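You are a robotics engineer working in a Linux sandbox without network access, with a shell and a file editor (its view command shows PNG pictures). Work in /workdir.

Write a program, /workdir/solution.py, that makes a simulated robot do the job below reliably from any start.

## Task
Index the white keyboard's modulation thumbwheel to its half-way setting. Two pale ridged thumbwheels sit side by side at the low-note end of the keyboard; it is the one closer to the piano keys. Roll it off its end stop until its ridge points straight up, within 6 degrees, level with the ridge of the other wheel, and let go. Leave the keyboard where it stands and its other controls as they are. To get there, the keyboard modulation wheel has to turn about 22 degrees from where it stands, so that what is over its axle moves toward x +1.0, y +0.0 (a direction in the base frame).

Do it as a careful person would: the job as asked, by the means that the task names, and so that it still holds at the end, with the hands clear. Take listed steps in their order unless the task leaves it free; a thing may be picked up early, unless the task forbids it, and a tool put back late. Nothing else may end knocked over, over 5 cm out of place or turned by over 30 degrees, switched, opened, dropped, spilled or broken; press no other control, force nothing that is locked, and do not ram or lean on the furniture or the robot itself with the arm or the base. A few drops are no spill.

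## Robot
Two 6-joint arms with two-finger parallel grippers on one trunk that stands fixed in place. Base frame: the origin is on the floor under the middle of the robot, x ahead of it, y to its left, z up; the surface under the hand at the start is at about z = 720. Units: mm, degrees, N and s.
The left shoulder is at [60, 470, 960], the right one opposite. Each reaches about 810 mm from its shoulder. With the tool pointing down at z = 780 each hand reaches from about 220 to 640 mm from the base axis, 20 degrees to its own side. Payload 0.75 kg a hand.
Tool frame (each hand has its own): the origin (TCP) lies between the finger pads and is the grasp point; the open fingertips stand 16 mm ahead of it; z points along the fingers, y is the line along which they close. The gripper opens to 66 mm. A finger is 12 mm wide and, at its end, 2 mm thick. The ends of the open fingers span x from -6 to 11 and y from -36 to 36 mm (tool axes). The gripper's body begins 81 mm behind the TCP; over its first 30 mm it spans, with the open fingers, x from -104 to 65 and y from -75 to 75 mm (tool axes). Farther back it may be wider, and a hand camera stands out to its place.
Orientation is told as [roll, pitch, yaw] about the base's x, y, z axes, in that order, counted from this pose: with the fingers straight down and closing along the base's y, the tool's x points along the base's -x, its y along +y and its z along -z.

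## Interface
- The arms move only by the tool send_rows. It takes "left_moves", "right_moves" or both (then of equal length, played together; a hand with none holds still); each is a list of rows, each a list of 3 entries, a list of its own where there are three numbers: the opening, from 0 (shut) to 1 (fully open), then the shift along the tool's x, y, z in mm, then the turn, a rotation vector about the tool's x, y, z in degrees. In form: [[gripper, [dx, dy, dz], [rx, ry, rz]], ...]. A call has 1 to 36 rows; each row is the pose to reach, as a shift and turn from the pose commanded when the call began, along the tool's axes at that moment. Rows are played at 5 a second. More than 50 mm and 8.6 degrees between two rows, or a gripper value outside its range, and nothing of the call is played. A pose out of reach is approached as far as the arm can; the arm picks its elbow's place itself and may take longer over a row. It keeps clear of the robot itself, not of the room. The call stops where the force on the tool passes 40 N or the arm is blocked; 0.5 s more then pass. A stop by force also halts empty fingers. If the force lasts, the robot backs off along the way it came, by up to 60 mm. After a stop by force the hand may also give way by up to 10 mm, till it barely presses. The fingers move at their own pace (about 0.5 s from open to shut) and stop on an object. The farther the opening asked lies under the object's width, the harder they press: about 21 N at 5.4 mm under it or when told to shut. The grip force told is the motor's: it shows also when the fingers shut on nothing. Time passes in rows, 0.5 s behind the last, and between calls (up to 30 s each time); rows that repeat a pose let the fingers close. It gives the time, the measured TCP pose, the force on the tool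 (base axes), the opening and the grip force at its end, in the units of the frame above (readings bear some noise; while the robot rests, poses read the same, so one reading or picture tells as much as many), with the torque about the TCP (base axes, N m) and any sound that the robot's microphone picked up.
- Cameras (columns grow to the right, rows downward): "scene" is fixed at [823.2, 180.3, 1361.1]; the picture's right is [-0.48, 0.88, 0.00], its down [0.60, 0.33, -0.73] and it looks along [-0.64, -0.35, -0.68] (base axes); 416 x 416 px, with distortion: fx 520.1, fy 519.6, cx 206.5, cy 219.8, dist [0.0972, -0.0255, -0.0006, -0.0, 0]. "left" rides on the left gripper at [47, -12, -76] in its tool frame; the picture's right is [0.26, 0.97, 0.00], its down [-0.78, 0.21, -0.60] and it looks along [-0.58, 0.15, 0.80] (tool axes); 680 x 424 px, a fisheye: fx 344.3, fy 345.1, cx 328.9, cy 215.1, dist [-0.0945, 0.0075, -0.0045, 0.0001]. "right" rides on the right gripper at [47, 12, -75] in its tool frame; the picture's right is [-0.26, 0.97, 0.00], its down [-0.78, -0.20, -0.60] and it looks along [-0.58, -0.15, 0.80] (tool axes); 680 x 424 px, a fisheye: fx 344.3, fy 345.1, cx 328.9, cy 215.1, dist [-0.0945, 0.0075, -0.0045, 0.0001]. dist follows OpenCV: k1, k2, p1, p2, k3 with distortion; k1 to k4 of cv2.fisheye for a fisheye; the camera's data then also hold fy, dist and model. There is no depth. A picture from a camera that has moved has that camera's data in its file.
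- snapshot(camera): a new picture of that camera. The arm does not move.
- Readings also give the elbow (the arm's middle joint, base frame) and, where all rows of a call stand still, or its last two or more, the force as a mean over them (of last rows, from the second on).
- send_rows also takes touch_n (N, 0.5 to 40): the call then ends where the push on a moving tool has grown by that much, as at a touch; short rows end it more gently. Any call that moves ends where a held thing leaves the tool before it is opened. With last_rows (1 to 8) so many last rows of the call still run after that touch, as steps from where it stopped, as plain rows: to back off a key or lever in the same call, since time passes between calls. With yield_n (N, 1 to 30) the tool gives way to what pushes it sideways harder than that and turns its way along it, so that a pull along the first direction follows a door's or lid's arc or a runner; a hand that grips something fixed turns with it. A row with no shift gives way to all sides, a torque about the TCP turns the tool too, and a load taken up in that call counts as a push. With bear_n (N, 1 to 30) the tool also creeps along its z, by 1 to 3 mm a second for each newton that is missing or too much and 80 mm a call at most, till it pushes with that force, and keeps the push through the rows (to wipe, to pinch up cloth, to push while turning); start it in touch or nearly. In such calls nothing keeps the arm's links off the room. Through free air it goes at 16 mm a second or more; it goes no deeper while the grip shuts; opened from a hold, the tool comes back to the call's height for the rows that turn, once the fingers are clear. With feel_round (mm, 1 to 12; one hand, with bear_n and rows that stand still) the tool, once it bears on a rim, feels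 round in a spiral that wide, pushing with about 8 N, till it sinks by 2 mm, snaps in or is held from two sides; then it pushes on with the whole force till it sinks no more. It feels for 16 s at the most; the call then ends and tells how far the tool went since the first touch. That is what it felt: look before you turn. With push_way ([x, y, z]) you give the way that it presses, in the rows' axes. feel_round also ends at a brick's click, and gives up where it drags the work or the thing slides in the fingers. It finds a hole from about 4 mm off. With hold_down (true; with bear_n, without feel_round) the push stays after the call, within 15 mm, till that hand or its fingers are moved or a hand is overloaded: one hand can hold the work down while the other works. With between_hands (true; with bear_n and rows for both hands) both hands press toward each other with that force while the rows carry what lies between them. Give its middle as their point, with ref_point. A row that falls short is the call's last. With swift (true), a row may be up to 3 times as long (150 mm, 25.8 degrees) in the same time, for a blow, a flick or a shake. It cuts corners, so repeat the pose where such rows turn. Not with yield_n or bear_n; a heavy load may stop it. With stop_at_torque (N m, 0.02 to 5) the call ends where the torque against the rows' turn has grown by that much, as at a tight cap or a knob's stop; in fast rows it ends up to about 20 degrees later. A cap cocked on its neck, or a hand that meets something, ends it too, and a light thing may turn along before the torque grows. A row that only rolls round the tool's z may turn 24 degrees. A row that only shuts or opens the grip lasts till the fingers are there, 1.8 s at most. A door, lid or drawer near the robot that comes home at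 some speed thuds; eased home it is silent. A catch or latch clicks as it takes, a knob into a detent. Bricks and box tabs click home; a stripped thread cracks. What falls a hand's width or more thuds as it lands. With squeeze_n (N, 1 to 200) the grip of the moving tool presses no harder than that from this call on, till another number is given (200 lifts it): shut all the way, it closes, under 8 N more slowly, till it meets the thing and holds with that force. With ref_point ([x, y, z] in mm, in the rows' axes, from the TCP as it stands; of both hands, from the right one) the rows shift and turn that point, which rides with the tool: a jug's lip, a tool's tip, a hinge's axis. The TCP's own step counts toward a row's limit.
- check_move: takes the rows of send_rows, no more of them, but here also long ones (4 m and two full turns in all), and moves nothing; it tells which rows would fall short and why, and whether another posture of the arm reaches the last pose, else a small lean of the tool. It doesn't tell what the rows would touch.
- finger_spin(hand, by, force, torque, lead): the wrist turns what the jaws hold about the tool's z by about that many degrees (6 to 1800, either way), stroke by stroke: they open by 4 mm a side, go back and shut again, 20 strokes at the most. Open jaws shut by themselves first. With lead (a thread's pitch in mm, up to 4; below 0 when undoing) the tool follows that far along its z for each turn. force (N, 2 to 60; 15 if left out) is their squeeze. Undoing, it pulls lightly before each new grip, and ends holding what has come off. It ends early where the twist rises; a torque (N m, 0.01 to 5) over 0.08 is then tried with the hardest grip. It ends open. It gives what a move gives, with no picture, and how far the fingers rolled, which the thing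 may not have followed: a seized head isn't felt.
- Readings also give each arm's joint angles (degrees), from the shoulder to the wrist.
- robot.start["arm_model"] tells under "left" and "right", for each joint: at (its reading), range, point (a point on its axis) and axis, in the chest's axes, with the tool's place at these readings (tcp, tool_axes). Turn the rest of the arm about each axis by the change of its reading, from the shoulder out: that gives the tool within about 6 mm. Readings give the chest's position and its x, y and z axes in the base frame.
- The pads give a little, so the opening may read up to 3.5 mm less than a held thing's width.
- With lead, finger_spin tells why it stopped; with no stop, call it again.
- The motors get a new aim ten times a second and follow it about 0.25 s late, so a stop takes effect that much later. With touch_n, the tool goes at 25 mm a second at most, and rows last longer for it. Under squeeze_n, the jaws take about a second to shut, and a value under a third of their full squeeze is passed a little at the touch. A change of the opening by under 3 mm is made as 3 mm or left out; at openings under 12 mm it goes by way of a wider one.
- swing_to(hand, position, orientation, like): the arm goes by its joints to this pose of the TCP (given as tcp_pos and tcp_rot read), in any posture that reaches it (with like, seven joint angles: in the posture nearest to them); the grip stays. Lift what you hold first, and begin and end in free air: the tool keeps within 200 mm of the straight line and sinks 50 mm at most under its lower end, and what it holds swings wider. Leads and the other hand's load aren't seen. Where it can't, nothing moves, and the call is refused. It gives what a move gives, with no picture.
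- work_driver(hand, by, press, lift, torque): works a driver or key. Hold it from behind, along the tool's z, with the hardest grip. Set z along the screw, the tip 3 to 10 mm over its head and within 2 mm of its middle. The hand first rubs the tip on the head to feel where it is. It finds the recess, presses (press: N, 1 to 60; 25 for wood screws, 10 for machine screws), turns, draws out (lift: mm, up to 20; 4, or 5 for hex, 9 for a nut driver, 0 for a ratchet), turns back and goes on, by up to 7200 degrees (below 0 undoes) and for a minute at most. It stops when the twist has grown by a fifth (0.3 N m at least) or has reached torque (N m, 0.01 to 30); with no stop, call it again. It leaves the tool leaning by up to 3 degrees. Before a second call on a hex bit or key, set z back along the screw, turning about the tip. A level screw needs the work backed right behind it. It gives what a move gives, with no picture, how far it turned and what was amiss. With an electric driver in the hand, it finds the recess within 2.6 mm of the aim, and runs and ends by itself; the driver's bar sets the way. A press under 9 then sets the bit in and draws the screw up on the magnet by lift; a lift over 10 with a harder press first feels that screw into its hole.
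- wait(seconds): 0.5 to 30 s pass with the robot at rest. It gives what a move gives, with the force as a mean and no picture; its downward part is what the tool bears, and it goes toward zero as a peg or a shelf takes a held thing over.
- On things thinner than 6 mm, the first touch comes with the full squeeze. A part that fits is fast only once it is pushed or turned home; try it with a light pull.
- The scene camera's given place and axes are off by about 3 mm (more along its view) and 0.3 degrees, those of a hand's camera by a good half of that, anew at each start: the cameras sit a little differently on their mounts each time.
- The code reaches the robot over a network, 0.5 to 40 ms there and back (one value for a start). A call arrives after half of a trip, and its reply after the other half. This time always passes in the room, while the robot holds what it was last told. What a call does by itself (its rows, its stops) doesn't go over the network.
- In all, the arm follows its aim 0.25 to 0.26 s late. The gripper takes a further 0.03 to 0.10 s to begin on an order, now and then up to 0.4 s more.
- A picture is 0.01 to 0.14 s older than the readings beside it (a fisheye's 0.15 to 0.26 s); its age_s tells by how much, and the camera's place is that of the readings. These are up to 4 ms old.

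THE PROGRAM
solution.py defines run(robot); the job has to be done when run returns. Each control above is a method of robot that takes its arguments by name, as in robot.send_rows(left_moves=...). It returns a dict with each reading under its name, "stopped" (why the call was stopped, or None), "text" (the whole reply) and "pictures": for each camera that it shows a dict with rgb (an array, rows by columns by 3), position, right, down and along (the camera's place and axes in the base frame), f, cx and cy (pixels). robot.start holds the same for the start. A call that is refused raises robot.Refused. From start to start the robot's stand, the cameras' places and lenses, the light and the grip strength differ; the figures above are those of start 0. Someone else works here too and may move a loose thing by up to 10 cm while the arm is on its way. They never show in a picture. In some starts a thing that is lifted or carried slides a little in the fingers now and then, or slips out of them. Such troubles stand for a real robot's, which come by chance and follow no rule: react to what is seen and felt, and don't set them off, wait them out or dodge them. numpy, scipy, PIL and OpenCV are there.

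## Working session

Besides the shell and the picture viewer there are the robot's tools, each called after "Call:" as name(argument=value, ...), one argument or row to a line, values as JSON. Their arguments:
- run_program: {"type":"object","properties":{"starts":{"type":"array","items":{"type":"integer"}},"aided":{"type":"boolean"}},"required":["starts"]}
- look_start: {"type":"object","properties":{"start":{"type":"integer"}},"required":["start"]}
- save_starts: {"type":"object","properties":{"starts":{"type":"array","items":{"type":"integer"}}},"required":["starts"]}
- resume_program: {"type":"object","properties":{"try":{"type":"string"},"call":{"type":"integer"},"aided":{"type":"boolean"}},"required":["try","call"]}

Start 0 reads:
time: 0.0
left_tcp_pos: [333.2, 120.1, 1021.9]
left_tcp_rot: [0.6, 0.4, -0.1]
left_force: [0.3, -0.3, -0.1]
left_moment: [0.04, -0.02, 0.03]
left_width: 66.1
left_gripper_force: 0.0
left_joint angles: [52.0, 17.4, 0.0, 73.9, 0.0, 89.4, 51.9]
left_elbow: [150.1, 355.0, 1229.2]
right_tcp_pos: [413.3, -285.0, 1010.3]
right_tcp_rot: [-0.2, 0.6, -0.3]
right_force: [0.4, -0.1, 0.1]
right_moment: [-0.06, 0.05, 0.01]
right_width: 66.1
right_gripper_force: 0.0
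right_joint angles: [27.6, 8.5, 0.0, 88.7, 0.1, 83.4, 27.7]
right_elbow: [151.9, -422.0, 1248.0]
chest position: [0.0, -0.0, 959.9]
chest axes: [[1.0, -0.0002, 0.0], [0.0002, 1.0, 0.0], [0.0, 0.0, 1.0]]
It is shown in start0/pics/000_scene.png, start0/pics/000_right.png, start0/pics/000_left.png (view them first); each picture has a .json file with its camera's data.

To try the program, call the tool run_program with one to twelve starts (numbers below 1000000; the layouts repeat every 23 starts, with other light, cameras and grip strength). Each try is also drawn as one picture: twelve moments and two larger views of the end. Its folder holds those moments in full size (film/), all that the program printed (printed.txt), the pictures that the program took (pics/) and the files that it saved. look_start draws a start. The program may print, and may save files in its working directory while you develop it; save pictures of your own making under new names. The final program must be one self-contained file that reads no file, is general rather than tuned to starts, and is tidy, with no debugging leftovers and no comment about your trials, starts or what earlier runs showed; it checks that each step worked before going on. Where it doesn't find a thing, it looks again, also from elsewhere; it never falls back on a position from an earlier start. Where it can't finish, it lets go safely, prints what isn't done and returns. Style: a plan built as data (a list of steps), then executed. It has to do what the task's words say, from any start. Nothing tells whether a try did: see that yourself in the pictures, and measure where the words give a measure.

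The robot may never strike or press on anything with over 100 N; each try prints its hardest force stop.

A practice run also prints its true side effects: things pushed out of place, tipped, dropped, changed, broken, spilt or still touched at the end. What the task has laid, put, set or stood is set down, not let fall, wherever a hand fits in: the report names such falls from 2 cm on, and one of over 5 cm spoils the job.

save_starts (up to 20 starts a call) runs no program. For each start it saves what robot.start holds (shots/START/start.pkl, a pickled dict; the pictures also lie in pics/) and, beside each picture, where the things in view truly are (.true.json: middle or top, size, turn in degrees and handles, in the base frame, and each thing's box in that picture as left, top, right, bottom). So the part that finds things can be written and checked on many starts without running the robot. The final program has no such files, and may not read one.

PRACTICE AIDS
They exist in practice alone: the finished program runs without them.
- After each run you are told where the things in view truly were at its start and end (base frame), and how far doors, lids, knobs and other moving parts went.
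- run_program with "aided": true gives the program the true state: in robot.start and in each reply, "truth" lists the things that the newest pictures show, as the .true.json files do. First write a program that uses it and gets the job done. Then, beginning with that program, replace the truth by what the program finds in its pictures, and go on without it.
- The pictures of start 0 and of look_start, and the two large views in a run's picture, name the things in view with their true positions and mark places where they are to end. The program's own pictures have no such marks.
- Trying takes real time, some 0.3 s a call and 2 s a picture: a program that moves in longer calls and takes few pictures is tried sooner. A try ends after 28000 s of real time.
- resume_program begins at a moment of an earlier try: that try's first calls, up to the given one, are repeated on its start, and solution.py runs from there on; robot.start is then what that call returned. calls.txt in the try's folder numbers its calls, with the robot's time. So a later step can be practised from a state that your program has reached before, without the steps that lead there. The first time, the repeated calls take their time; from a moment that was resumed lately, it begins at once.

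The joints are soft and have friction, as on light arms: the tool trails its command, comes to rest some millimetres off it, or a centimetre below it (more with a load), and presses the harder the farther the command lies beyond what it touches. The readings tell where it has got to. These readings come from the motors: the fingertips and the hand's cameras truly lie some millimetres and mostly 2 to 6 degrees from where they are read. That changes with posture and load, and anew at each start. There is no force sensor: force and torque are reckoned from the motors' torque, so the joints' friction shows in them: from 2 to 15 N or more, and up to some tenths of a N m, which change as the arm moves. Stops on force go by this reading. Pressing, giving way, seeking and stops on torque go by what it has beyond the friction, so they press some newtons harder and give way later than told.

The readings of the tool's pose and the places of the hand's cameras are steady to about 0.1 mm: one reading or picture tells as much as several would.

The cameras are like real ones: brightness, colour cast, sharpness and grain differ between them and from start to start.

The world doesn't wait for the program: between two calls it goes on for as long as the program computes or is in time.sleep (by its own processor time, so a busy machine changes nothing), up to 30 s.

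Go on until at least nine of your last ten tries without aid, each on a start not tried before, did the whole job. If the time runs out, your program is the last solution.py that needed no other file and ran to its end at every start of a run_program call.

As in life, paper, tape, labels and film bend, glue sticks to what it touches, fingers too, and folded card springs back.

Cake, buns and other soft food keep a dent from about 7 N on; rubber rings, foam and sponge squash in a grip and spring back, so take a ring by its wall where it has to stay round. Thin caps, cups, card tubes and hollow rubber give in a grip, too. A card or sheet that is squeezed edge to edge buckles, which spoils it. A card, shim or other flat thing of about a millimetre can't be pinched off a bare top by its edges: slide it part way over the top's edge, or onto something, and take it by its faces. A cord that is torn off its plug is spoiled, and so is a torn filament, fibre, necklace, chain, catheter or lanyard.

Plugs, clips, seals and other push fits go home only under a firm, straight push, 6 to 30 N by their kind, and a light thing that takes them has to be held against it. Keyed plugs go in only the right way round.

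```bash
cd /workdir; ls -laR . | head -50; cat start0/pics/*.json; nproc; python3 -V; pip list 2>/dev/null | head -50
```

```text
.:
total 16
drwxr-xr-x  4 agent agent 4096 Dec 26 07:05 .
drwxr-xr-x 22 root  root  4096 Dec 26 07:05 ..
drwxr-xr-x  2 agent agent 4096 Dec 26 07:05 pics
drwxr-xr-x  3 agent agent 4096 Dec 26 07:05 start0

./pics:
total 8
drwxr-xr-x 2 agent agent 4096 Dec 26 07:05 .
drwxr-xr-x 4 agent agent 4096 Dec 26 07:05 ..

./start0:
total 12
drwxr-xr-x 3 agent agent 4096 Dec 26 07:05 .
drwxr-xr-x 4 agent agent 4096 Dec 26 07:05 ..
drwxr-xr-x 2 agent agent 4096 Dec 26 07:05 pics

./start0/pics:
total 1100
drwxr-xr-x 2 agent agent   4096 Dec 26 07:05 .
drwxr-xr-x 3 agent agent   4096 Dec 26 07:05 ..
-rw-r--r-- 1 agent agent    273 Jan  1  1970 000_left.json
-rw-r--r-- 1 agent agent 421064 Jan  1  1970 000_left.png
-rw-r--r-- 1 agent agent    276 Jan  1  1970 000_right.json
-rw-r--r-- 1 agent agent 398109 Jan  1  1970 000_right.png
-rw-r--r-- 1 agent agent    272 Jan  1  1970 000_scene.json
-rw-r--r-- 1 agent agent 279350 Jan  1  1970 000_scene.png
{"position": [286.1, 107.6, 1098.1], "right": [-0.2557, 0.9668, 0.0109], "down": [0.7791, 0.1993, 0.5942], "along": [0.5723, 0.1603, -0.8042], "f": 344.3, "cx": 328.9, "cy": 215.1, "fy": 345.1, "dist": [-0.0945, 0.0075, -0.0045, 0.0001], "model": "fisheye", "age_s": 0.199}{"position": [366.2, -273.0, 1085.8], "right": [0.2594, 0.9657, -0.0054], "down": [0.7804, -0.2062, 0.5904], "along": [0.5691, -0.1573, -0.8071], "f": 344.3, "cx": 328.9, "cy": 215.1, "fy": 345.1, "dist": [-0.0945, 0.0075, -0.0045, 0.0001], "model": "fisheye", "age_s": 0.235}{"position": [823.2, 180.3, 1361.1], "right": [-0.4779, 0.8784, 0.0], "down": [0.5994, 0.3261, -0.731], "along": [-0.6422, -0.3493, -0.6823], "f": 520.1, "cx": 206.5, "cy":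 219.8, "fy": 519.6, "dist": [0.0972, -0.0255, -0.0006, -0.0, 0], "model": "radial", "age_s": 0.023}2
Python 3.13.15
```

View /workdir/start0/pics/000_scene.png

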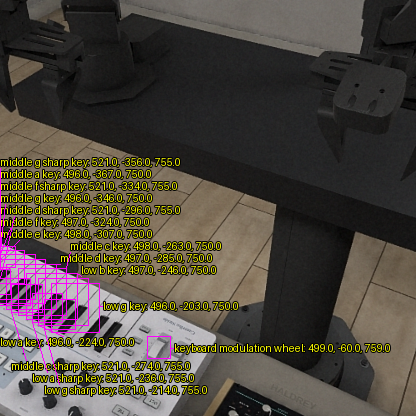

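View /workdir/start0/pics/000_right.png

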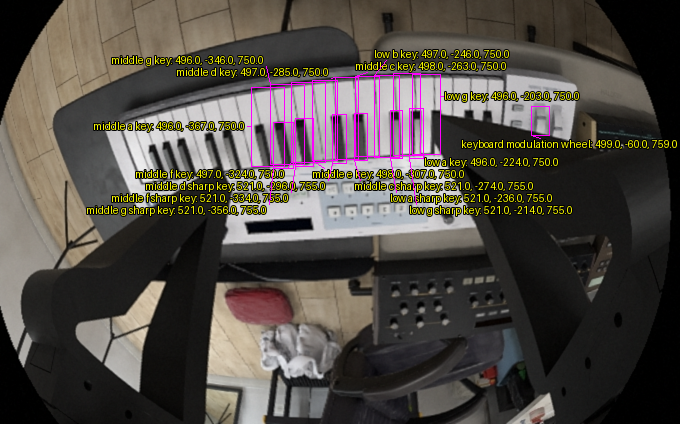

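View /workdir/start0/pics/000_left.png

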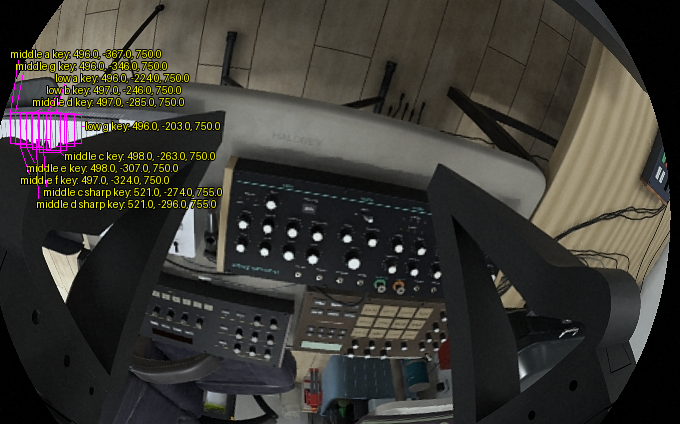

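Call:
save_starts(
  starts=[0,1,2,3,4,5,6,7,8,9,10,11,12,13,14,15,16,17,18,19],
)

```text
shots/0: start.pkl, pics/000_scene.true.json, pics/000_right.true.json, pics/000_left.true.json
shots/1: start.pkl, pics/000_scene.true.json, pics/000_right.true.json, pics/000_left.true.json
shots/2: start.pkl, pics/000_scene.true.json, pics/000_right.true.json, pics/000_left.true.json
shots/3: start.pkl, pics/000_scene.true.json, pics/000_right.true.json, pics/000_left.true.json
shots/4: start.pkl, pics/000_scene.true.json, pics/000_right.true.json, pics/000_left.true.json
shots/5: start.pkl, pics/000_scene.true.json, pics/000_right.true.json, pics/000_left.true.json
shots/6: start.pkl, pics/000_scene.true.json, pics/000_right.true.json, pics/000_left.true.json
shots/7: start.pkl, pics/000_scene.true.json, pics/000_right.true.json, pics/000_left.true.json
shots/8: start.pkl, pics/000_scene.true.json, pics/000_right.true.json, pics/000_left.true.json
shots/9: start.pkl, pics/000_scene.true.json, pics/000_right.true.json, pics/000_left.true.json
shots/10: start.pkl, pics/000_scene.true.json, pics/000_right.true.json, pics/000_left.true.json
shots/11: start.pkl, pics/000_scene.true.json, pics/000_right.true.json, pics/000_left.true.json
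shots/12: start.pkl, pics/000_scene.true.json, pics/000_right.true.json, pics/000_left.true.json
shots/13: start.pkl, pics/000_scene.true.json, pics/000_right.true.json, pics/000_left.true.json
shots/14: start.pkl, pics/000_scene.true.json, pics/000_right.true.json, pics/000_left.true.json
shots/15: start.pkl, pics/000_scene.true.json, pics/000_right.true.json, pics/000_left.true.json
shots/16: start.pkl, pics/000_scene.true.json, pics/000_right.true.json, pics/000_left.true.json
shots/17: start.pkl, pics/000_scene.true.json, pics/000_right.true.json, pics/000_left.true.json
shots/18: start.pkl, pics/000_scene.true.json, pics/000_right.true.json, pics/000_left.true.json
shots/19: start.pkl, pics/000_scene.true.json, pics/000_right.true.json, pics/000_left.true.json
```

```bash
cd /workdir; ls shots/0 shots/0/pics; cat shots/0/pics/000_scene.true.json | head -c 3000; echo; python3 -c "
import pickle,pprint
s=pickle.load(open('shots/0/start.pkl','rb'))
for k,v in s.items():
    if k=='pictures':
        for c,p in v.items(): print(c,{a:(b.shape if a=='rgb' else b) for a,b in p.items()})
    else: print(k, v)
"; python3 -c "import cv2,scipy,numpy,PIL;print(cv2.__version__,scipy.__version__,numpy.__version__,PIL.__version__)"; python3 -c "import matplotlib; print(matplotlib.__version__)"
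```

```text
shots/0:
pics
start.pkl

shots/0/pics:
000_left.json
000_left.png
000_left.true.json
000_right.json
000_right.png
000_right.true.json
000_scene.json
000_scene.png
000_scene.true.json
{"time_s": 0.0, "things": [{"name": "keyboard modulation wheel", "centre": [499.0, -60.0, 759.0], "handles": [[496.0, -60.0, 766.0]], "moves": "turns", "axis": [0.0, 1.0, 0.0], "pivot": [508.0, -60.0, 736.0], "now": -22.0, "shut_open": [-22.0, 22.0], "box": [147, 336, 170, 358]}, {"name": "middle d key", "centre": [497.0, -285.0, 750.0], "handles": [[474.0, -285.0, 756.0]], "moves": "turns", "axis": [0.0, -1.0, 0.0], "pivot": [575.0, -285.0, 750.0], "now": -0.0, "shut_open": [0.0, 4.0], "box": [6, 264, 56, 309]}, {"name": "middle c key", "centre": [498.0, -263.0, 750.0], "handles": [[474.0, -265.0, 756.0]], "moves": "turns", "axis": [0.0, -1.0, 0.0], "pivot": [575.0, -265.0, 750.0], "now": -0.0, "shut_open": [0.0, 4.0], "box": [18, 268, 66, 315]}, {"name": "middle e key", "centre": [498.0, -307.0, 750.0], "handles": [[474.0, -305.0, 756.0]], "moves": "turns", "axis": [0.0, -1.0, 0.0], "pivot": [575.0, -305.0, 750.0], "now": -0.0, "shut_open": [0.0, 4.0], "box": [-7, 259, 45, 303]}, {"name": "low b key", "centre": [497.0, -246.0, 750.0], "handles": [[474.0, -244.0, 756.0]], "moves": "turns", "axis": [0.0, -1.0, 0.0], "pivot": [575.0, -244.0, 750.0], "now": -0.0, "shut_open": [0.0, 4.0], "box": [26, 273, 77, 319]}, {"name": "middle f key", "centre": [497.0, -324.0, 750.0], "handles": [[474.0, -326.0, 756.0]], "moves": "turns", "axis": [0.0, -1.0, 0.0], "pivot": [575.0, -326.0, 750.0], "now": -0.0, "shut_open": [0.0, 4.0], "box": [-14, 254, 35, 299]}, {"name": "middle c sharp key", "centre": [521.0, -274.0, 755.0], "handles": [[512.0, -274.0, 764.0]], "moves": "turns", "axis": [0.0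, -1.0, 0.0], "pivot": [575.0, -274.0, 750.0], "now": -0.0, "shut_open": [0.0, 4.0], "box": [11, 284, 42, 312]}, {"name": "middle d sharp key", "centre": [521.0, -296.0, 755.0], "handles": [[512.0, -296.0, 764.0]], "moves": "turns", "axis": [0.0, -1.0, 0.0], "pivot": [575.0, -296.0, 750.0], "now": -0.0, "shut_open": [0.0, 4.0], "box": [-1, 278, 30, 305]}, {"name": "low a key", "centre": [496.0, -224.0, 750.0], "handles": [[474.0, -224.0, 756.0]], "moves": "turns", "axis": [0.0, -1.0, 0.0], "pivot": [575.0, -224.0, 750.0], "now": -0.0, "shut_open": [0.0, 4.0], "box": [38, 278, 88, 325]}, {"name": "middle g key", "centre": [496.0, -346.0, 750.0], "handles": [[474.0, -346.0, 756.0]], "moves": "turns", "axis": [0.0, -1.0, 0.0], "pivot": [575.0, -346.0, 750.0], "now": -0.0, "shut_open": [0.0, 4.0], "box": [-14, 250, 24, 283]}, {"name": "low a sharp key", "centre": [521.0, -236.0, 755.0], "handles": [[512.0, -236.0, 764.0]], "moves": "turns", "axis": [0.0, -1.0, 0.0], "pivot": [575.0, -236.0, 750.0], "now": -0.0, "shut_open": [0.0, 4.0], "box": [32, 293, 62, 322]}, {"name": "middle f sharp key", "centre": [521.0, -334.0, 755.0], "handles": [[512.0, -334.0, 764.0]], "moves": "turns", "axis": [0.0, -1.0, 0.0], "pivot": [575.0, -334.0, 750.0], "now": -0.0, "shut_open": [0.0, 4.0], "box": [-14, 269, 10, 294]}, {"name": "low g key", "centre": [496.0, -203.0, 750.0], "handles": [[474.
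stopped None
text time: 0.0
left_tcp_pos: [333.2, 120.1, 1021.9]
left_tcp_rot: [0.6, 0.4, -0.1]
left_force: [0.3, -0.3, -0.1]
left_moment: [0.04, -0.02, 0.03]
left_width: 66.1
left_gripper_force: 0.0
left_joint angles: [52.0, 17.4, 0.0, 73.9, 0.0, 89.4, 51.9]
left_elbow: [150.1, 355.0, 1229.2]
right_tcp_pos: [413.3, -285.0, 1010.3]
right_tcp_rot: [-0.2, 0.6, -0.3]
right_force: [0.4, -0.1, 0.1]
right_moment: [-0.06, 0.05, 0.01]
right_width: 66.1
right_gripper_force: 0.0
right_joint angles: [27.6, 8.5, 0.0, 88.7, 0.1, 83.4, 27.7]
right_elbow: [151.9, -422.0, 1248.0]
chest position: [0.0, -0.0, 959.9]
chest axes: [[1.0, -0.0002, 0.0], [0.0002, 1.0, 0.0], [0.0, 0.0, 1.0]]
time 0.0
left_tcp_pos [333.2, 120.1, 1021.9]
left_tcp_rot [0.6, 0.4, -0.1]
left_force [0.3, -0.3, -0.1]
left_moment [0.04, -0.02, 0.03]
left_width 66.1
left_gripper_force 0.0
left_joint angles [52.0, 17.4, 0.0, 73.9, 0.0, 89.4, 51.9]
left_elbow [150.1, 355.0, 1229.2]
right_tcp_pos [413.3, -285.0, 1010.3]
right_tcp_rot [-0.2, 0.6, -0.3]
right_force [0.4, -0.1, 0.1]
right_moment [-0.06, 0.05, 0.01]
right_width 66.1
right_gripper_force 0.0
right_joint angles [27.6, 8.5, 0.0, 88.7, 0.1, 83.4, 27.7]
right_elbow [151.9, -422.0, 1248.0]
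chest position [0.0, -0.0, 959.9]
chest axes [[1.0, -0.0002, 0.0], [0.0002, 1.0, 0.0], [0.0, 0.0, 1.0]]
scene {'position': array([ 823.2,  180.3, 1361.1]), 'right': array([-0.4779,  0.8784,  0.    ]), 'down': array([ 0.5994,  0.3261, -0.731 ]), 'along': array([-0.6422, -0.3493, -0.6823]), 'f': 520.1, 'cx': 206.5, 'cy': 219.8, 'fy': 519.6, 'dist': array([ 0.0972, -0.0255, -0.0006, -0.    ,  0.    ]), 'model': 'radial', 'age_s': 0.023, 'rgb': (416, 416, 3)}
right {'position': array([ 366.2, -273. , 1085.8]), 'right': array([ 0.2594,  0.9657, -0.0054]), 'down': array([ 0.7804, -0.2062,  0.5904]), 'along': array([ 0.5691, -0.1573, -0.8071]), 'f': 344.3, 'cx': 328.9, 'cy': 215.1, 'fy': 345.1, 'dist': array([-0.0945,  0.0075, -0.0045,  0.0001]), 'model': 'fisheye', 'age_s': 0.235, 'rgb': (424, 680, 3)}
left {'position': array([ 286.1,  107.6, 1098.1]), 'right': array([-0.2557,  0.9668,  0.0109]), 'down': array([0.7791, 0.1993, 0.5942]), 'along': array([ 0.5723,  0.1603, -0.8042]), 'f': 344.3, 'cx': 328.9, 'cy': 215.1, 'fy': 345.1, 'dist': array([-0.0945,  0.0075, -0.0045,  0.0001]), 'model': 'fisheye', 'age_s': 0.199, 'rgb': (424, 680, 3)}
arm_model {'left': {'at': [52.01, 17.37, 0.0, 73.94, 0.01, 89.42, 51.9], 'range': [[-175.0, 175.0], [-104.0, 70.0], [0.0, 0.0], [2.0, 178.0], [-175.0, 175.0], [-105.0, 126.0], [-175.0, 175.0]], 'point': [[60.0, 470.0, -48.0], [60.0, 470.0, 0.0], [60.0, 470.0, 0.0], [150.1, 354.6, 268.5], [273.2, 197.0, 264.0], [334.7, 118.3, 261.7], [333.9, 119.3, 156.9]], 'axis': [[0.0, 0.0, -1.0], [0.7881, 0.6156, 0.0], [0.0, 0.0, 0.0], [0.7881, 0.6156, 0.0], [-0.6154, 0.7879, 0.0229], [0.7881, 0.6156, -0.0002], [0.0079, -0.0099, 0.9999]], 'slides': [False, False, False, False, False, False, False], 'tcp': [333.2, 120.2, 61.9], 'tool_axes': [[-1.0, 0.0011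, 0.0071], [0.0012, 1.0, 0.0099], [-0.0071, 0.0099, -0.9999]]}, 'right': {'at': [27.57, 8.55, 0.0, 88.73, 0.14, 83.37, 27.75], 'range': [[-175.0, 175.0], [-104.0, 70.0], [0.0, 0.0], [2.0, 178.0], [-175.0, 175.0], [-105.0, 126.0], [-175.0, 175.0]], 'point': [[60.0, -470.0, -48.1], [60.0, -470.0, 0.0], [60.0, -470.0, 0.0], [151.7, -422.1, 287.8], [327.6, -330.3, 262.5], [415.5, -284.4, 249.8], [414.4, -284.7, 145.1]], 'axis': [[0.0, 0.0, 1.0], [-0.4628, 0.8865, 0.0], [0.0, 0.0, 0.0], [-0.4628, 0.8865, 0.0], [0.8793, 0.4591, -0.1267], [-0.4625, 0.8866, 0.0024], [-0.0112, -0.0031, -0.9999]], 'slides': [False, False, False, False, False, False, False], 'tcp': [413.4, -285.0, 50.1], 'tool_axes': [[-0.9999, 0.0043, 0.0104], [0.0042, 1.0, -0.0032], [-0.0104, -0.0031, -0.9999]]}}
4.12.0 1.16.1 2.3.5 12.3.0Traceback (most recent call last):
  File "<string>", line 1, in <module>
    import matplotlib; print(matplotlib.__version__)
    ^^^^^^^^^^^^^^^^^
ModuleNotFoundError: No module named 'matplotlib'
```

```bash
cd /workdir; python3 -c "
import pickle,json,glob
for i in range(20):
    s=pickle.load(open(f'shots/{i}/start.pkl','rb'))
    w=None;cams=[]
    for c in ['scene','left','right']:
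        t=json.load(open(f'shots/{i}/pics/000_{c}.true.json'))
        tt=t if isinstance(t,list) else t.get('things',t)
        for o in tt:
            if 'wheel' in o['name']: w=o;cams.append(c)
    print(i,s['left_tcp_pos'],s['right_tcp_pos'],s['pictures']['scene']['position'],cams,w)
"
```

```text
0 [333.2, 120.1, 1021.9] [413.3, -285.0, 1010.3] [ 823.2  180.3 1361.1] ['scene', 'left', 'right'] {'name': 'keyboard modulation wheel', 'centre': [499.0, -60.0, 759.0], 'handles': [[496.0, -60.0, 766.0]], 'moves': 'turns', 'axis': [0.0, 1.0, 0.0], 'pivot': [508.0, -60.0, 736.0], 'now': -22.0, 'shut_open': [-22.0, 22.0], 'box': [531, 106, 549, 135]}
1 [386.0, 158.3, 946.2] [341.7, -89.9, 921.4] [ 875.3   39.6 1333.9] ['scene', 'scene', 'left', 'left', 'right', 'right'] {'name': 'keyboard bend wheel', 'centre': [508.0, 68.0, 760.0], 'handles': [[508.0, 68.0, 768.0]], 'moves': 'turns', 'axis': [0.0, 1.0, 0.0], 'pivot': [508.0, 68.0, 736.0], 'now': 0.0, 'shut_open': [-22.0, 22.0]}
2 [372.1, 190.6, 966.2] [318.3, -155.9, 1031.1] [ 807.   389.8 1255.2] ['scene', 'scene', 'left', 'left', 'right', 'right'] {'name': 'keyboard bend wheel', 'centre': [508.0, 18.0, 760.0], 'handles': [[508.0, 18.0, 768.0]], 'moves': 'turns', 'axis': [0.0, 1.0, 0.0], 'pivot': [508.0, 18.0, 736.0], 'now': 0.0, 'shut_open': [-22.0, 22.0]}
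3 [390.7, 148.3, 948.2] [369.5, -195.8, 1030.0] [ 731.6 -327.  1390.3] ['scene', 'left', 'right'] {'name': 'keyboard modulation wheel', 'centre': [499.0, -60.0, 759.0], 'handles': [[496.0, -60.0, 766.0]], 'moves': 'turns', 'axis': [0.0, 1.0, 0.0], 'pivot': [508.0, -60.0, 736.0], 'now': -22.0, 'shut_open': [-22.0, 22.0]}
4 [327.5, 133.8, 990.9] [383.0, -167.7, 972.2] [ 370.6 -594.1 1233. ] ['scene', 'left', 'right'] {'name': 'keyboard modulation wheel', 'centre': [499.0, 40.0, 759.0], 'handles': [[496.0, 40.0, 766.0]], 'moves': 'turns', 'axis': [0.0, 1.0, 0.0], 'pivot': [508.0, 40.0, 736.0], 'now': -22.0, 'shut_open': [-22.0, 22.0]}
5 [319.8, 152.6, 1032.5] [322.7, -145.2, 1014.3] [ 638.3 -291.5 1435. ] ['scene', 'left', 'right'] {'name': 'keyboard modulation wheel', 'centre': [499.0, -10.0, 759.0], 'handles': [[496.0, -10.0, 766.0]], 'moves': 'turns', 'axis': [0.0, 1.0, 0.0], 'pivot': [508.0, -10.0, 736.0], 'now': -22.0, 'shut_open': [-22.0, 22.0]}
6 [284.8, 54.0, 1041.6] [408.2, -269.9, 998.5] [ 612.1 -462.7 1437.5] ['scene', 'left', 'right'] {'name': 'keyboard modulation wheel', 'centre': [499.0, -60.0, 759.0], 'handles': [[496.0, -60.0, 766.0]], 'moves': 'turns', 'axis': [0.0, 1.0, 0.0], 'pivot': [508.0, -60.0, 736.0], 'now': -22.0, 'shut_open': [-22.0, 22.0], 'box': [522, 98, 541, 127]}
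7 [377.9, 179.5, 1004.2] [333.2, -119.5, 1003.3] [ 928.4  -94.7 1238.2] ['scene', 'scene', 'left', 'left', 'right', 'right'] {'name': 'keyboard bend wheel', 'centre': [508.0, 68.0, 760.0], 'handles': [[508.0, 68.0, 768.0]], 'moves': 'turns', 'axis': [0.0, 1.0, 0.0], 'pivot': [508.0, 68.0, 736.0], 'now': 0.0, 'shut_open': [-22.0, 22.0]}
8 [377.4, 180.9, 1014.2] [321.8, -147.8, 1011.6] [ 813.5 -304.7 1276.4] ['scene', 'left', 'right'] {'name': 'keyboard modulation wheel', 'centre': [499.0, -10.0, 759.0], 'handles': [[496.0, -10.0, 766.0]], 'moves': 'turns', 'axis': [0.0, 1.0, 0.0], 'pivot': [508.0, -10.0, 736.0], 'now': -22.0, 'shut_open': [-22.0, 22.0]}
9 [343.8, 84.9, 1020.1] [373.6, -187.7, 963.6] [ 844.7  -90.2 1366.2] ['scene', 'left', 'right'] {'name': 'keyboard modulation wheel', 'centre': [499.0, -60.0, 759.0], 'handles': [[496.0, -60.0, 766.0]], 'moves': 'turns', 'axis': [0.0, 1.0, 0.0], 'pivot': [508.0, -60.0, 736.0], 'now': -22.0, 'shut_open': [-22.0, 22.0]}
10 [361.5, 210.8, 976.7] [282.2, -67.4, 1029.2] [ 729.3 -230.9 1373.8] ['scene', 'scene', 'left', 'left', 'right', 'right'] {'name': 'keyboard bend wheel', 'centre': [508.0, 68.0, 760.0], 'handles': [[508.0, 68.0, 768.0]], 'moves': 'turns', 'axis': [0.0, 1.0, 0.0], 'pivot': [508.0, 68.0, 736.0], 'now': 0.0, 'shut_open': [-22.0, 22.0]}
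11 [332.8, 122.4, 1042.2] [364.0, -205.0, 981.7] [ 667.2 -343.8 1429.1] ['scene', 'left', 'right'] {'name': 'keyboard modulation wheel', 'centre': [499.0, -10.0, 759.0], 'handles': [[496.0, -10.0, 766.0]], 'moves': 'turns', 'axis': [0.0, 1.0, 0.0], 'pivot': [508.0, -10.0, 736.0], 'now': -22.0, 'shut_open': [-22.0, 22.0]}
12 [397.5, 128.4, 957.4] [386.1, -159.4, 949.8] [ 850.2 -337.4 1221.7] ['scene', 'left', 'right'] {'name': 'keyboard modulation wheel', 'centre': [499.0, -10.0, 759.0], 'handles': [[496.0, -10.0, 766.0]], 'moves': 'turns', 'axis': [0.0, 1.0, 0.0], 'pivot': [508.0, -10.0, 736.0], 'now': -22.0, 'shut_open': [-22.0, 22.0]}
13 [376.4, 182.1, 1015.3] [332.2, -123.6, 1049.1] [ 794.5 -233.5 1357.5] ['scene', 'left', 'right'] {'name': 'keyboard modulation wheel', 'centre': [499.0, -10.0, 759.0], 'handles': [[496.0, -10.0, 766.0]], 'moves': 'turns', 'axis': [0.0, 1.0, 0.0], 'pivot': [508.0, -10.0, 736.0], 'now': -22.0, 'shut_open': [-22.0, 22.0]}
14 [336.8, 109.3, 980.0] [320.4, -151.5, 1031.1] [ 945.8   35.  1228. ] ['scene', 'scene', 'left', 'left', 'right', 'right'] {'name': 'keyboard bend wheel', 'centre': [508.0, 18.0, 760.0], 'handles': [[508.0, 18.0, 768.0]], 'moves': 'turns', 'axis': [0.0, 1.0, 0.0], 'pivot': [508.0, 18.0, 736.0], 'now': 0.0, 'shut_open': [-22.0, 22.0]}
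15 [388.9, 153.3, 978.5] [322.6, -145.7, 1051.5] [1061.3  445.5 1514.7] ['scene', 'scene', 'left', 'left', 'right', 'right'] {'name': 'keyboard bend wheel', 'centre': [508.0, 18.0, 760.0], 'handles': [[508.0, 18.0, 768.0]], 'moves': 'turns', 'axis': [0.0, 1.0, 0.0], 'pivot': [508.0, 18.0, 736.0], 'now': 0.0, 'shut_open': [-22.0, 22.0]}
16 [385.0, 162.7, 956.4] [383.0, -167.2, 962.8] [ 534.9 -492.4 1314.1] ['scene', 'left', 'right'] {'name': 'keyboard modulation wheel', 'centre': [499.0, -10.0, 759.0], 'handles': [[496.0, -10.0, 766.0]], 'moves': 'turns', 'axis': [0.0, 1.0, 0.0], 'pivot': [508.0, -10.0, 736.0], 'now': -22.0, 'shut_open': [-22.0, 22.0]}
17 [323.5, 144.5, 1049.1] [376.2, -182.1, 1001.6] [ 341.1  540.2 1278.6] ['scene', 'left', 'right'] {'name': 'keyboard modulation wheel', 'centre': [499.0, -10.0, 759.0], 'handles': [[496.0, -10.0, 766.0]], 'moves': 'turns', 'axis': [0.0, 1.0, 0.0], 'pivot': [508.0, -10.0, 736.0], 'now': -22.0, 'shut_open': [-22.0, 22.0], 'box': [495, 121, 506, 128]}
18 [373.1, 187.9, 1026.3] [323.9, -143.8, 1031.5] [ 881.7 -161.1 1298.1] ['scene', 'left', 'right'] {'name': 'keyboard modulation wheel', 'centre': [499.0, -10.0, 759.0], 'handles': [[496.0, -10.0, 766.0]], 'moves': 'turns', 'axis': [0.0, 1.0, 0.0], 'pivot': [508.0, -10.0, 736.0], 'now': -22.0, 'shut_open': [-22.0, 22.0]}
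19 [377.6, 178.8, 1011.5] [390.0, -221.1, 1028.2] [ 825.8  252.9 1351.3] ['scene', 'left', 'right'] {'name': 'keyboard modulation wheel', 'centre': [499.0, -10.0, 759.0], 'handles': [[496.0, -10.0, 766.0]], 'moves': 'turns', 'axis': [0.0, 1.0, 0.0], 'pivot': [508.0, -10.0, 736.0], 'now': -22.0, 'shut_open': [-22.0, 22.0], 'box': [517, 111, 533, 138]}
```

```bash
cd /workdir; mkdir -p v; python3 -c "
import pickle,json,glob,cv2,numpy as np
S=[pickle.load(open(f'shots/{i}/start.pkl','rb')) for i in range(20)]
ims=[cv2.resize(s['pictures']['scene']['rgb'],(416,416)) for s in S]
print([s['pictures']['scene']['rgb'].shape for s in S])
print([s['pictures']['right']['rgb'].shape for s in S])
m=np.vstack([np.hstack(ims[r*4:r*4+4]) for r in range(3)])
cv2.imwrite('v/scenes.png',m[...,::-1])
ims=[s['pictures']['right']['rgb'] for s in S]
m=np.vstack([np.hstack(ims[r*2:r*2+2]) for r in range(3)])
cv2.imwrite('v/rights.png',m[...,::-1])
for i in range(20):
    o={}
    for c in ['scene','left','right']:
        t=json.load(open(f'shots/{i}/pics/000_{c}.true.json'))
        for x in t['things']: o[x['name']]=x
    print(i,[(k,v['centre']) for k,v in o.items() if 'key' not in k.split()[-1]], o.get('middle c key',{}).get('centre'))
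"
```

```text
[(416, 416, 3), (416, 416, 3), (416, 416, 3), (416, 416, 3), (416, 416, 3), (416, 416, 3), (416, 416, 3), (416, 416, 3), (416, 416, 3), (416, 416, 3), (416, 416, 3), (416, 416, 3), (416, 416, 3), (416, 416, 3), (416, 416, 3), (416, 416, 3), (416, 416, 3), (416, 416, 3), (416, 416, 3), (416, 416, 3)]
[(424, 680, 3), (424, 680, 3), (424, 680, 3), (424, 680, 3), (424, 680, 3), (424, 680, 3), (424, 680, 3), (424, 680, 3), (424, 680, 3), (424, 680, 3), (424, 680, 3), (424, 680, 3), (424, 680, 3), (424, 680, 3), (424, 680, 3), (424, 680, 3), (424, 680, 3), (424, 680, 3), (424, 680, 3), (424, 680, 3)]
0 [('keyboard modulation wheel', [499.0, -60.0, 759.0])] [498.0, -263.0, 750.0]
1 [('keyboard modulation wheel', [499.0, 40.0, 759.0]), ('mono synth tune knob', [524.0, 201.0, 772.0]), ('mono synth noise knob', [554.0, 172.0, 780.0]), ('mono synth detune knob', [553.0, 202.0, 780.0]), ('keyboard bend wheel', [508.0, 68.0, 760.0]), ('mono synth tone button', [526.0, 246.0, 766.0]), ('keyboard scale button', [488.0, 8.0, 760.0]), ('mono synth sub wave knob', [553.0, 232.0, 780.0])] [498.0, -163.0, 750.0]
2 [('keyboard modulation wheel', [499.0, -10.0, 759.0]), ('mono synth tune knob', [524.0, 152.0, 772.0]), ('mono synth tone button', [526.0, 197.0, 766.0]), ('mono synth sub wave knob', [553.0, 182.0, 780.0]), ('mono synth sub octave knob', [552.0, 212.0, 780.0]), ('mono synth detune knob', [553.0, 152.0, 780.0]), ('mono synth drive knob', [549.0, 248.0, 780.0]), ('mono synth noise knob', [554.0, 122.0, 780.0]), ('mono synth resonance knob', [548.0, 280.0, 780.0]), ('mono synth wave knob', [582.0, 183.0, 790.0]), ('mono synth range knob', [582.0, 213.0, 790.0]), ('mono synth width knob', [583.0, 153.0, 790.0]), ('mono synth level knob', [583.0, 123.0, 790.0]), ('mono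 synth cutoff knob', [579.0, 264.0, 789.0]), ('mono synth drift knob', [550.0, 316.0, 780.0]), ('keyboard bend wheel', [508.0, 18.0, 760.0])] None
3 [('keyboard modulation wheel', [499.0, -60.0, 759.0]), ('mono synth tone button', [526.0, 146.0, 766.0]), ('mono synth tune knob', [524.0, 101.0, 772.0]), ('mono synth sub octave knob', [552.0, 162.0, 780.0]), ('mono synth sub wave knob', [553.0, 132.0, 780.0]), ('mono synth drive knob', [549.0, 198.0, 780.0]), ('mono synth detune knob', [553.0, 102.0, 780.0]), ('mono synth resonance knob', [548.0, 230.0, 780.0]), ('mono synth range knob', [582.0, 162.0, 790.0]), ('mono synth noise knob', [554.0, 72.0, 780.0]), ('mono synth wave knob', [582.0, 132.0, 790.0]), ('mono synth cutoff knob', [579.0, 214.0, 789.0]), ('mono synth width knob', [583.0, 102.0, 790.0]), ('mono synth drift knob', [550.0, 266.0, 780.0]), ('mono synth level knob', [583.0, 72.0, 790.0]), ('mono synth lfo depth knob', [580.0, 266.0, 790.0])] None
4 [('keyboard modulation wheel', [499.0, 40.0, 759.0])] [498.0, -163.0, 750.0]
5 [('keyboard modulation wheel', [499.0, -10.0, 759.0]), ('keyboard scale button', [488.0, -42.0, 760.0]), ('mono synth tune knob', [524.0, 152.0, 772.0])] [498.0, -213.0, 750.0]
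6 [('keyboard modulation wheel', [499.0, -60.0, 759.0])] [498.0, -263.0, 750.0]
7 [('keyboard modulation wheel', [499.0, 40.0, 759.0]), ('mono synth tune knob', [524.0, 201.0, 772.0]), ('mono synth noise knob', [554.0, 172.0, 780.0]), ('mono synth detune knob', [553.0, 202.0, 780.0]), ('mono synth tone button', [526.0, 246.0, 766.0]), ('mono synth sub wave knob', [553.0, 232.0, 780.0]), ('mono synth sub octave knob', [552.0, 262.0, 780.0]), ('keyboard bend wheel', [508.0, 68.0, 760.0]), ('mono synth level knob', [583.0, 172.0, 790.0]), ('mono synth width knob', [583.0, 202.0, 790.0]), ('mono synth wave knob', [582.0, 232.0, 790.0])] [498.0, -163.0, 750.0]
8 [('keyboard modulation wheel', [499.0, -10.0, 759.0]), ('mono synth tune knob', [524.0, 152.0, 772.0]), ('mono synth tone button', [526.0, 197.0, 766.0]), ('mono synth sub wave knob', [553.0, 182.0, 780.0]), ('mono synth sub octave knob', [552.0, 212.0, 780.0]), ('mono synth detune knob', [553.0, 152.0, 780.0]), ('mono synth drive knob', [549.0, 248.0, 780.0]), ('mono synth noise knob', [554.0, 122.0, 780.0]), ('mono synth wave knob', [582.0, 183.0, 790.0]), ('mono synth range knob', [582.0, 213.0, 790.0]), ('mono synth resonance knob', [548.0, 280.0, 780.0]), ('mono synth width knob', [583.0, 153.0, 790.0]), ('mono synth level knob', [583.0, 123.0, 790.0]), ('mono synth cutoff knob', [579.0, 264.0, 789.0])] None
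9 [('keyboard modulation wheel', [499.0, -60.0, 759.0]), ('keyboard scale button', [488.0, -92.0, 760.0]), ('keyboard chord button', [508.0, -92.0, 760.0])] [498.0, -263.0, 750.0]
10 [('keyboard modulation wheel', [499.0, 40.0, 759.0]), ('mono synth tune knob', [524.0, 202.0, 772.0]), ('mono synth tone button', [526.0, 247.0, 766.0]), ('mono synth detune knob', [553.0, 202.0, 780.0]), ('mono synth sub wave knob', [553.0, 232.0, 780.0]), ('mono synth noise knob', [554.0, 172.0, 780.0]), ('mono synth sub octave knob', [552.0, 262.0, 780.0]), ('mono synth drive knob', [549.0, 298.0, 780.0]), ('mono synth width knob', [583.0, 203.0, 790.0]), ('mono synth wave knob', [582.0, 233.0, 790.0]), ('mono synth level knob', [583.0, 173.0, 790.0]), ('mono synth range knob', [582.0, 263.0, 790.0]), ('mono synth resonance knob', [548.0, 330.0, 780.0]), ('keyboard bend wheel', [508.0, 68.0, 760.0]), ('mono synth cutoff knob', [579.0, 314.0, 789.0]), ('mono synth drift knob', [550.0, 366.0, 780.0])] None
11 [('keyboard modulation wheel', [499.0, -10.0, 759.0])] [498.0, -213.0, 750.0]
12 [('keyboard modulation wheel', [499.0, -10.0, 759.0]), ('mono synth tune knob', [524.0, 151.0, 772.0]), ('mono synth noise knob', [554.0, 122.0, 780.0]), ('mono synth detune knob', [553.0, 152.0, 780.0]), ('mono synth tone button', [526.0, 196.0, 766.0]), ('mono synth sub wave knob', [553.0, 182.0, 780.0])] [498.0, -213.0, 750.0]
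13 [('keyboard modulation wheel', [499.0, -10.0, 759.0]), ('mono synth tune knob', [524.0, 151.0, 772.0]), ('mono synth tone button', [526.0, 196.0, 766.0]), ('mono synth sub wave knob', [553.0, 182.0, 780.0]), ('mono synth sub octave knob', [552.0, 212.0, 780.0]), ('mono synth detune knob', [553.0, 152.0, 780.0]), ('mono synth drive knob', [549.0, 248.0, 780.0]), ('mono synth noise knob', [554.0, 122.0, 780.0]), ('mono synth wave knob', [582.0, 182.0, 790.0]), ('mono synth range knob', [582.0, 212.0, 790.0]), ('mono synth resonance knob', [548.0, 280.0, 780.0]), ('mono synth width knob', [583.0, 152.0, 790.0]), ('mono synth level knob', [583.0, 122.0, 790.0]), ('mono synth cutoff knob', [579.0, 264.0, 789.0]), ('mono synth drift knob', [550.0, 316.0, 780.0]), ('mono synth lfo depth knob', [580.0, 316.0, 790.0])] None
14 [('keyboard modulation wheel', [499.0, -10.0, 759.0]), ('mono synth tune knob', [524.0, 152.0, 772.0]), ('keyboard bend wheel', [508.0, 18.0, 760.0]), ('mono synth noise knob', [554.0, 122.0, 780.0]), ('mono synth detune knob', [553.0, 152.0, 780.0]), ('mono synth tone button', [526.0, 197.0, 766.0]), ('mono synth sub wave knob', [553.0, 182.0, 780.0]), ('keyboard scale button', [488.0, -42.0, 760.0]), ('mono synth level knob', [583.0, 123.0, 790.0]), ('mono synth sub octave knob', [552.0, 212.0, 780.0]), ('mono synth width knob', [583.0, 153.0, 790.0]), ('keyboard chord button', [508.0, -42.0, 760.0]), ('mono synth wave knob', [582.0, 183.0, 790.0]), ('mono synth drive knob', [549.0, 248.0, 780.0]), ('mono synth range knob', [582.0, 213.0, 790.0]), ('keyboard arpeggio button', [528.0, -42.0, 760.0])] None
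15 [('keyboard modulation wheel', [499.0, -10.0, 759.0]), ('mono synth tune knob', [524.0, 151.0, 772.0]), ('mono synth tone button', [526.0, 196.0, 766.0]), ('mono synth detune knob', [553.0, 152.0, 780.0]), ('mono synth sub wave knob', [553.0, 182.0, 780.0]), ('mono synth noise knob', [554.0, 122.0, 780.0]), ('mono synth sub octave knob', [552.0, 212.0, 780.0]), ('mono synth slope switch', [521.0, 267.0, 773.0]), ('mono synth width knob', [583.0, 152.0, 790.0]), ('mono synth drive knob', [549.0, 248.0, 780.0]), ('mono synth wave knob', [582.0, 182.0, 790.0]), ('mono synth level knob', [583.0, 122.0, 790.0]), ('mono synth range knob', [582.0, 212.0, 790.0]), ('keyboard bend wheel', [508.0, 18.0, 760.0]), ('mono synth resonance knob', [548.0, 280.0, 780.0]), ('mono synth cutoff knob', [579.0, 264.0, 789.0])] None
16 [('keyboard modulation wheel', [499.0, -10.0, 759.0]), ('mono synth tune knob', [524.0, 151.0, 772.0]), ('mono synth tone button', [526.0, 196.0, 766.0]), ('mono synth sub wave knob', [553.0, 182.0, 780.0]), ('mono synth detune knob', [553.0, 152.0, 780.0]), ('mono synth sub octave knob', [552.0, 212.0, 780.0]), ('mono synth noise knob', [554.0, 122.0, 780.0])] [498.0, -213.0, 750.0]
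17 [('keyboard modulation wheel', [499.0, -10.0, 759.0])] [498.0, -213.0, 750.0]
18 [('keyboard modulation wheel', [499.0, -10.0, 759.0]), ('mono synth tune knob', [524.0, 151.0, 772.0]), ('mono synth slope switch', [521.0, 267.0, 773.0]), ('mono synth tone button', [526.0, 196.0, 766.0]), ('mono synth sub wave knob', [553.0, 182.0, 780.0]), ('mono synth sub octave knob', [552.0, 212.0, 780.0]), ('mono synth detune knob', [553.0, 152.0, 780.0]), ('mono synth drive knob', [549.0, 248.0, 780.0]), ('mono synth noise knob', [554.0, 122.0, 780.0]), ('mono synth resonance knob', [548.0, 280.0, 780.0]), ('mono synth wave knob', [582.0, 182.0, 790.0]), ('mono synth range knob', [582.0, 212.0, 790.0]), ('mono synth width knob', [583.0, 152.0, 790.0]), ('mono synth cutoff knob', [579.0, 264.0, 789.0]), ('mono synth level knob', [583.0, 122.0, 790.0]), ('mono synth drift knob', [550.0, 316.0, 780.0])] None
19 [('keyboard modulation wheel', [499.0, -10.0, 759.0]), ('mono synth tune knob', [524.0, 152.0, 772.0]), ('mono synth tone button', [526.0, 197.0, 766.0]), ('mono synth sub wave knob', [553.0, 182.0, 780.0]), ('mono synth slope switch', [521.0, 268.0, 773.0]), ('mono synth sub octave knob', [552.0, 212.0, 780.0]), ('mono synth detune knob', [553.0, 152.0, 780.0]), ('mono synth drive knob', [549.0, 248.0, 780.0]), ('mono synth noise knob', [554.0, 122.0, 780.0]), ('mono synth wave knob', [582.0, 183.0, 790.0])] [498.0, -213.0, 750.0]
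```

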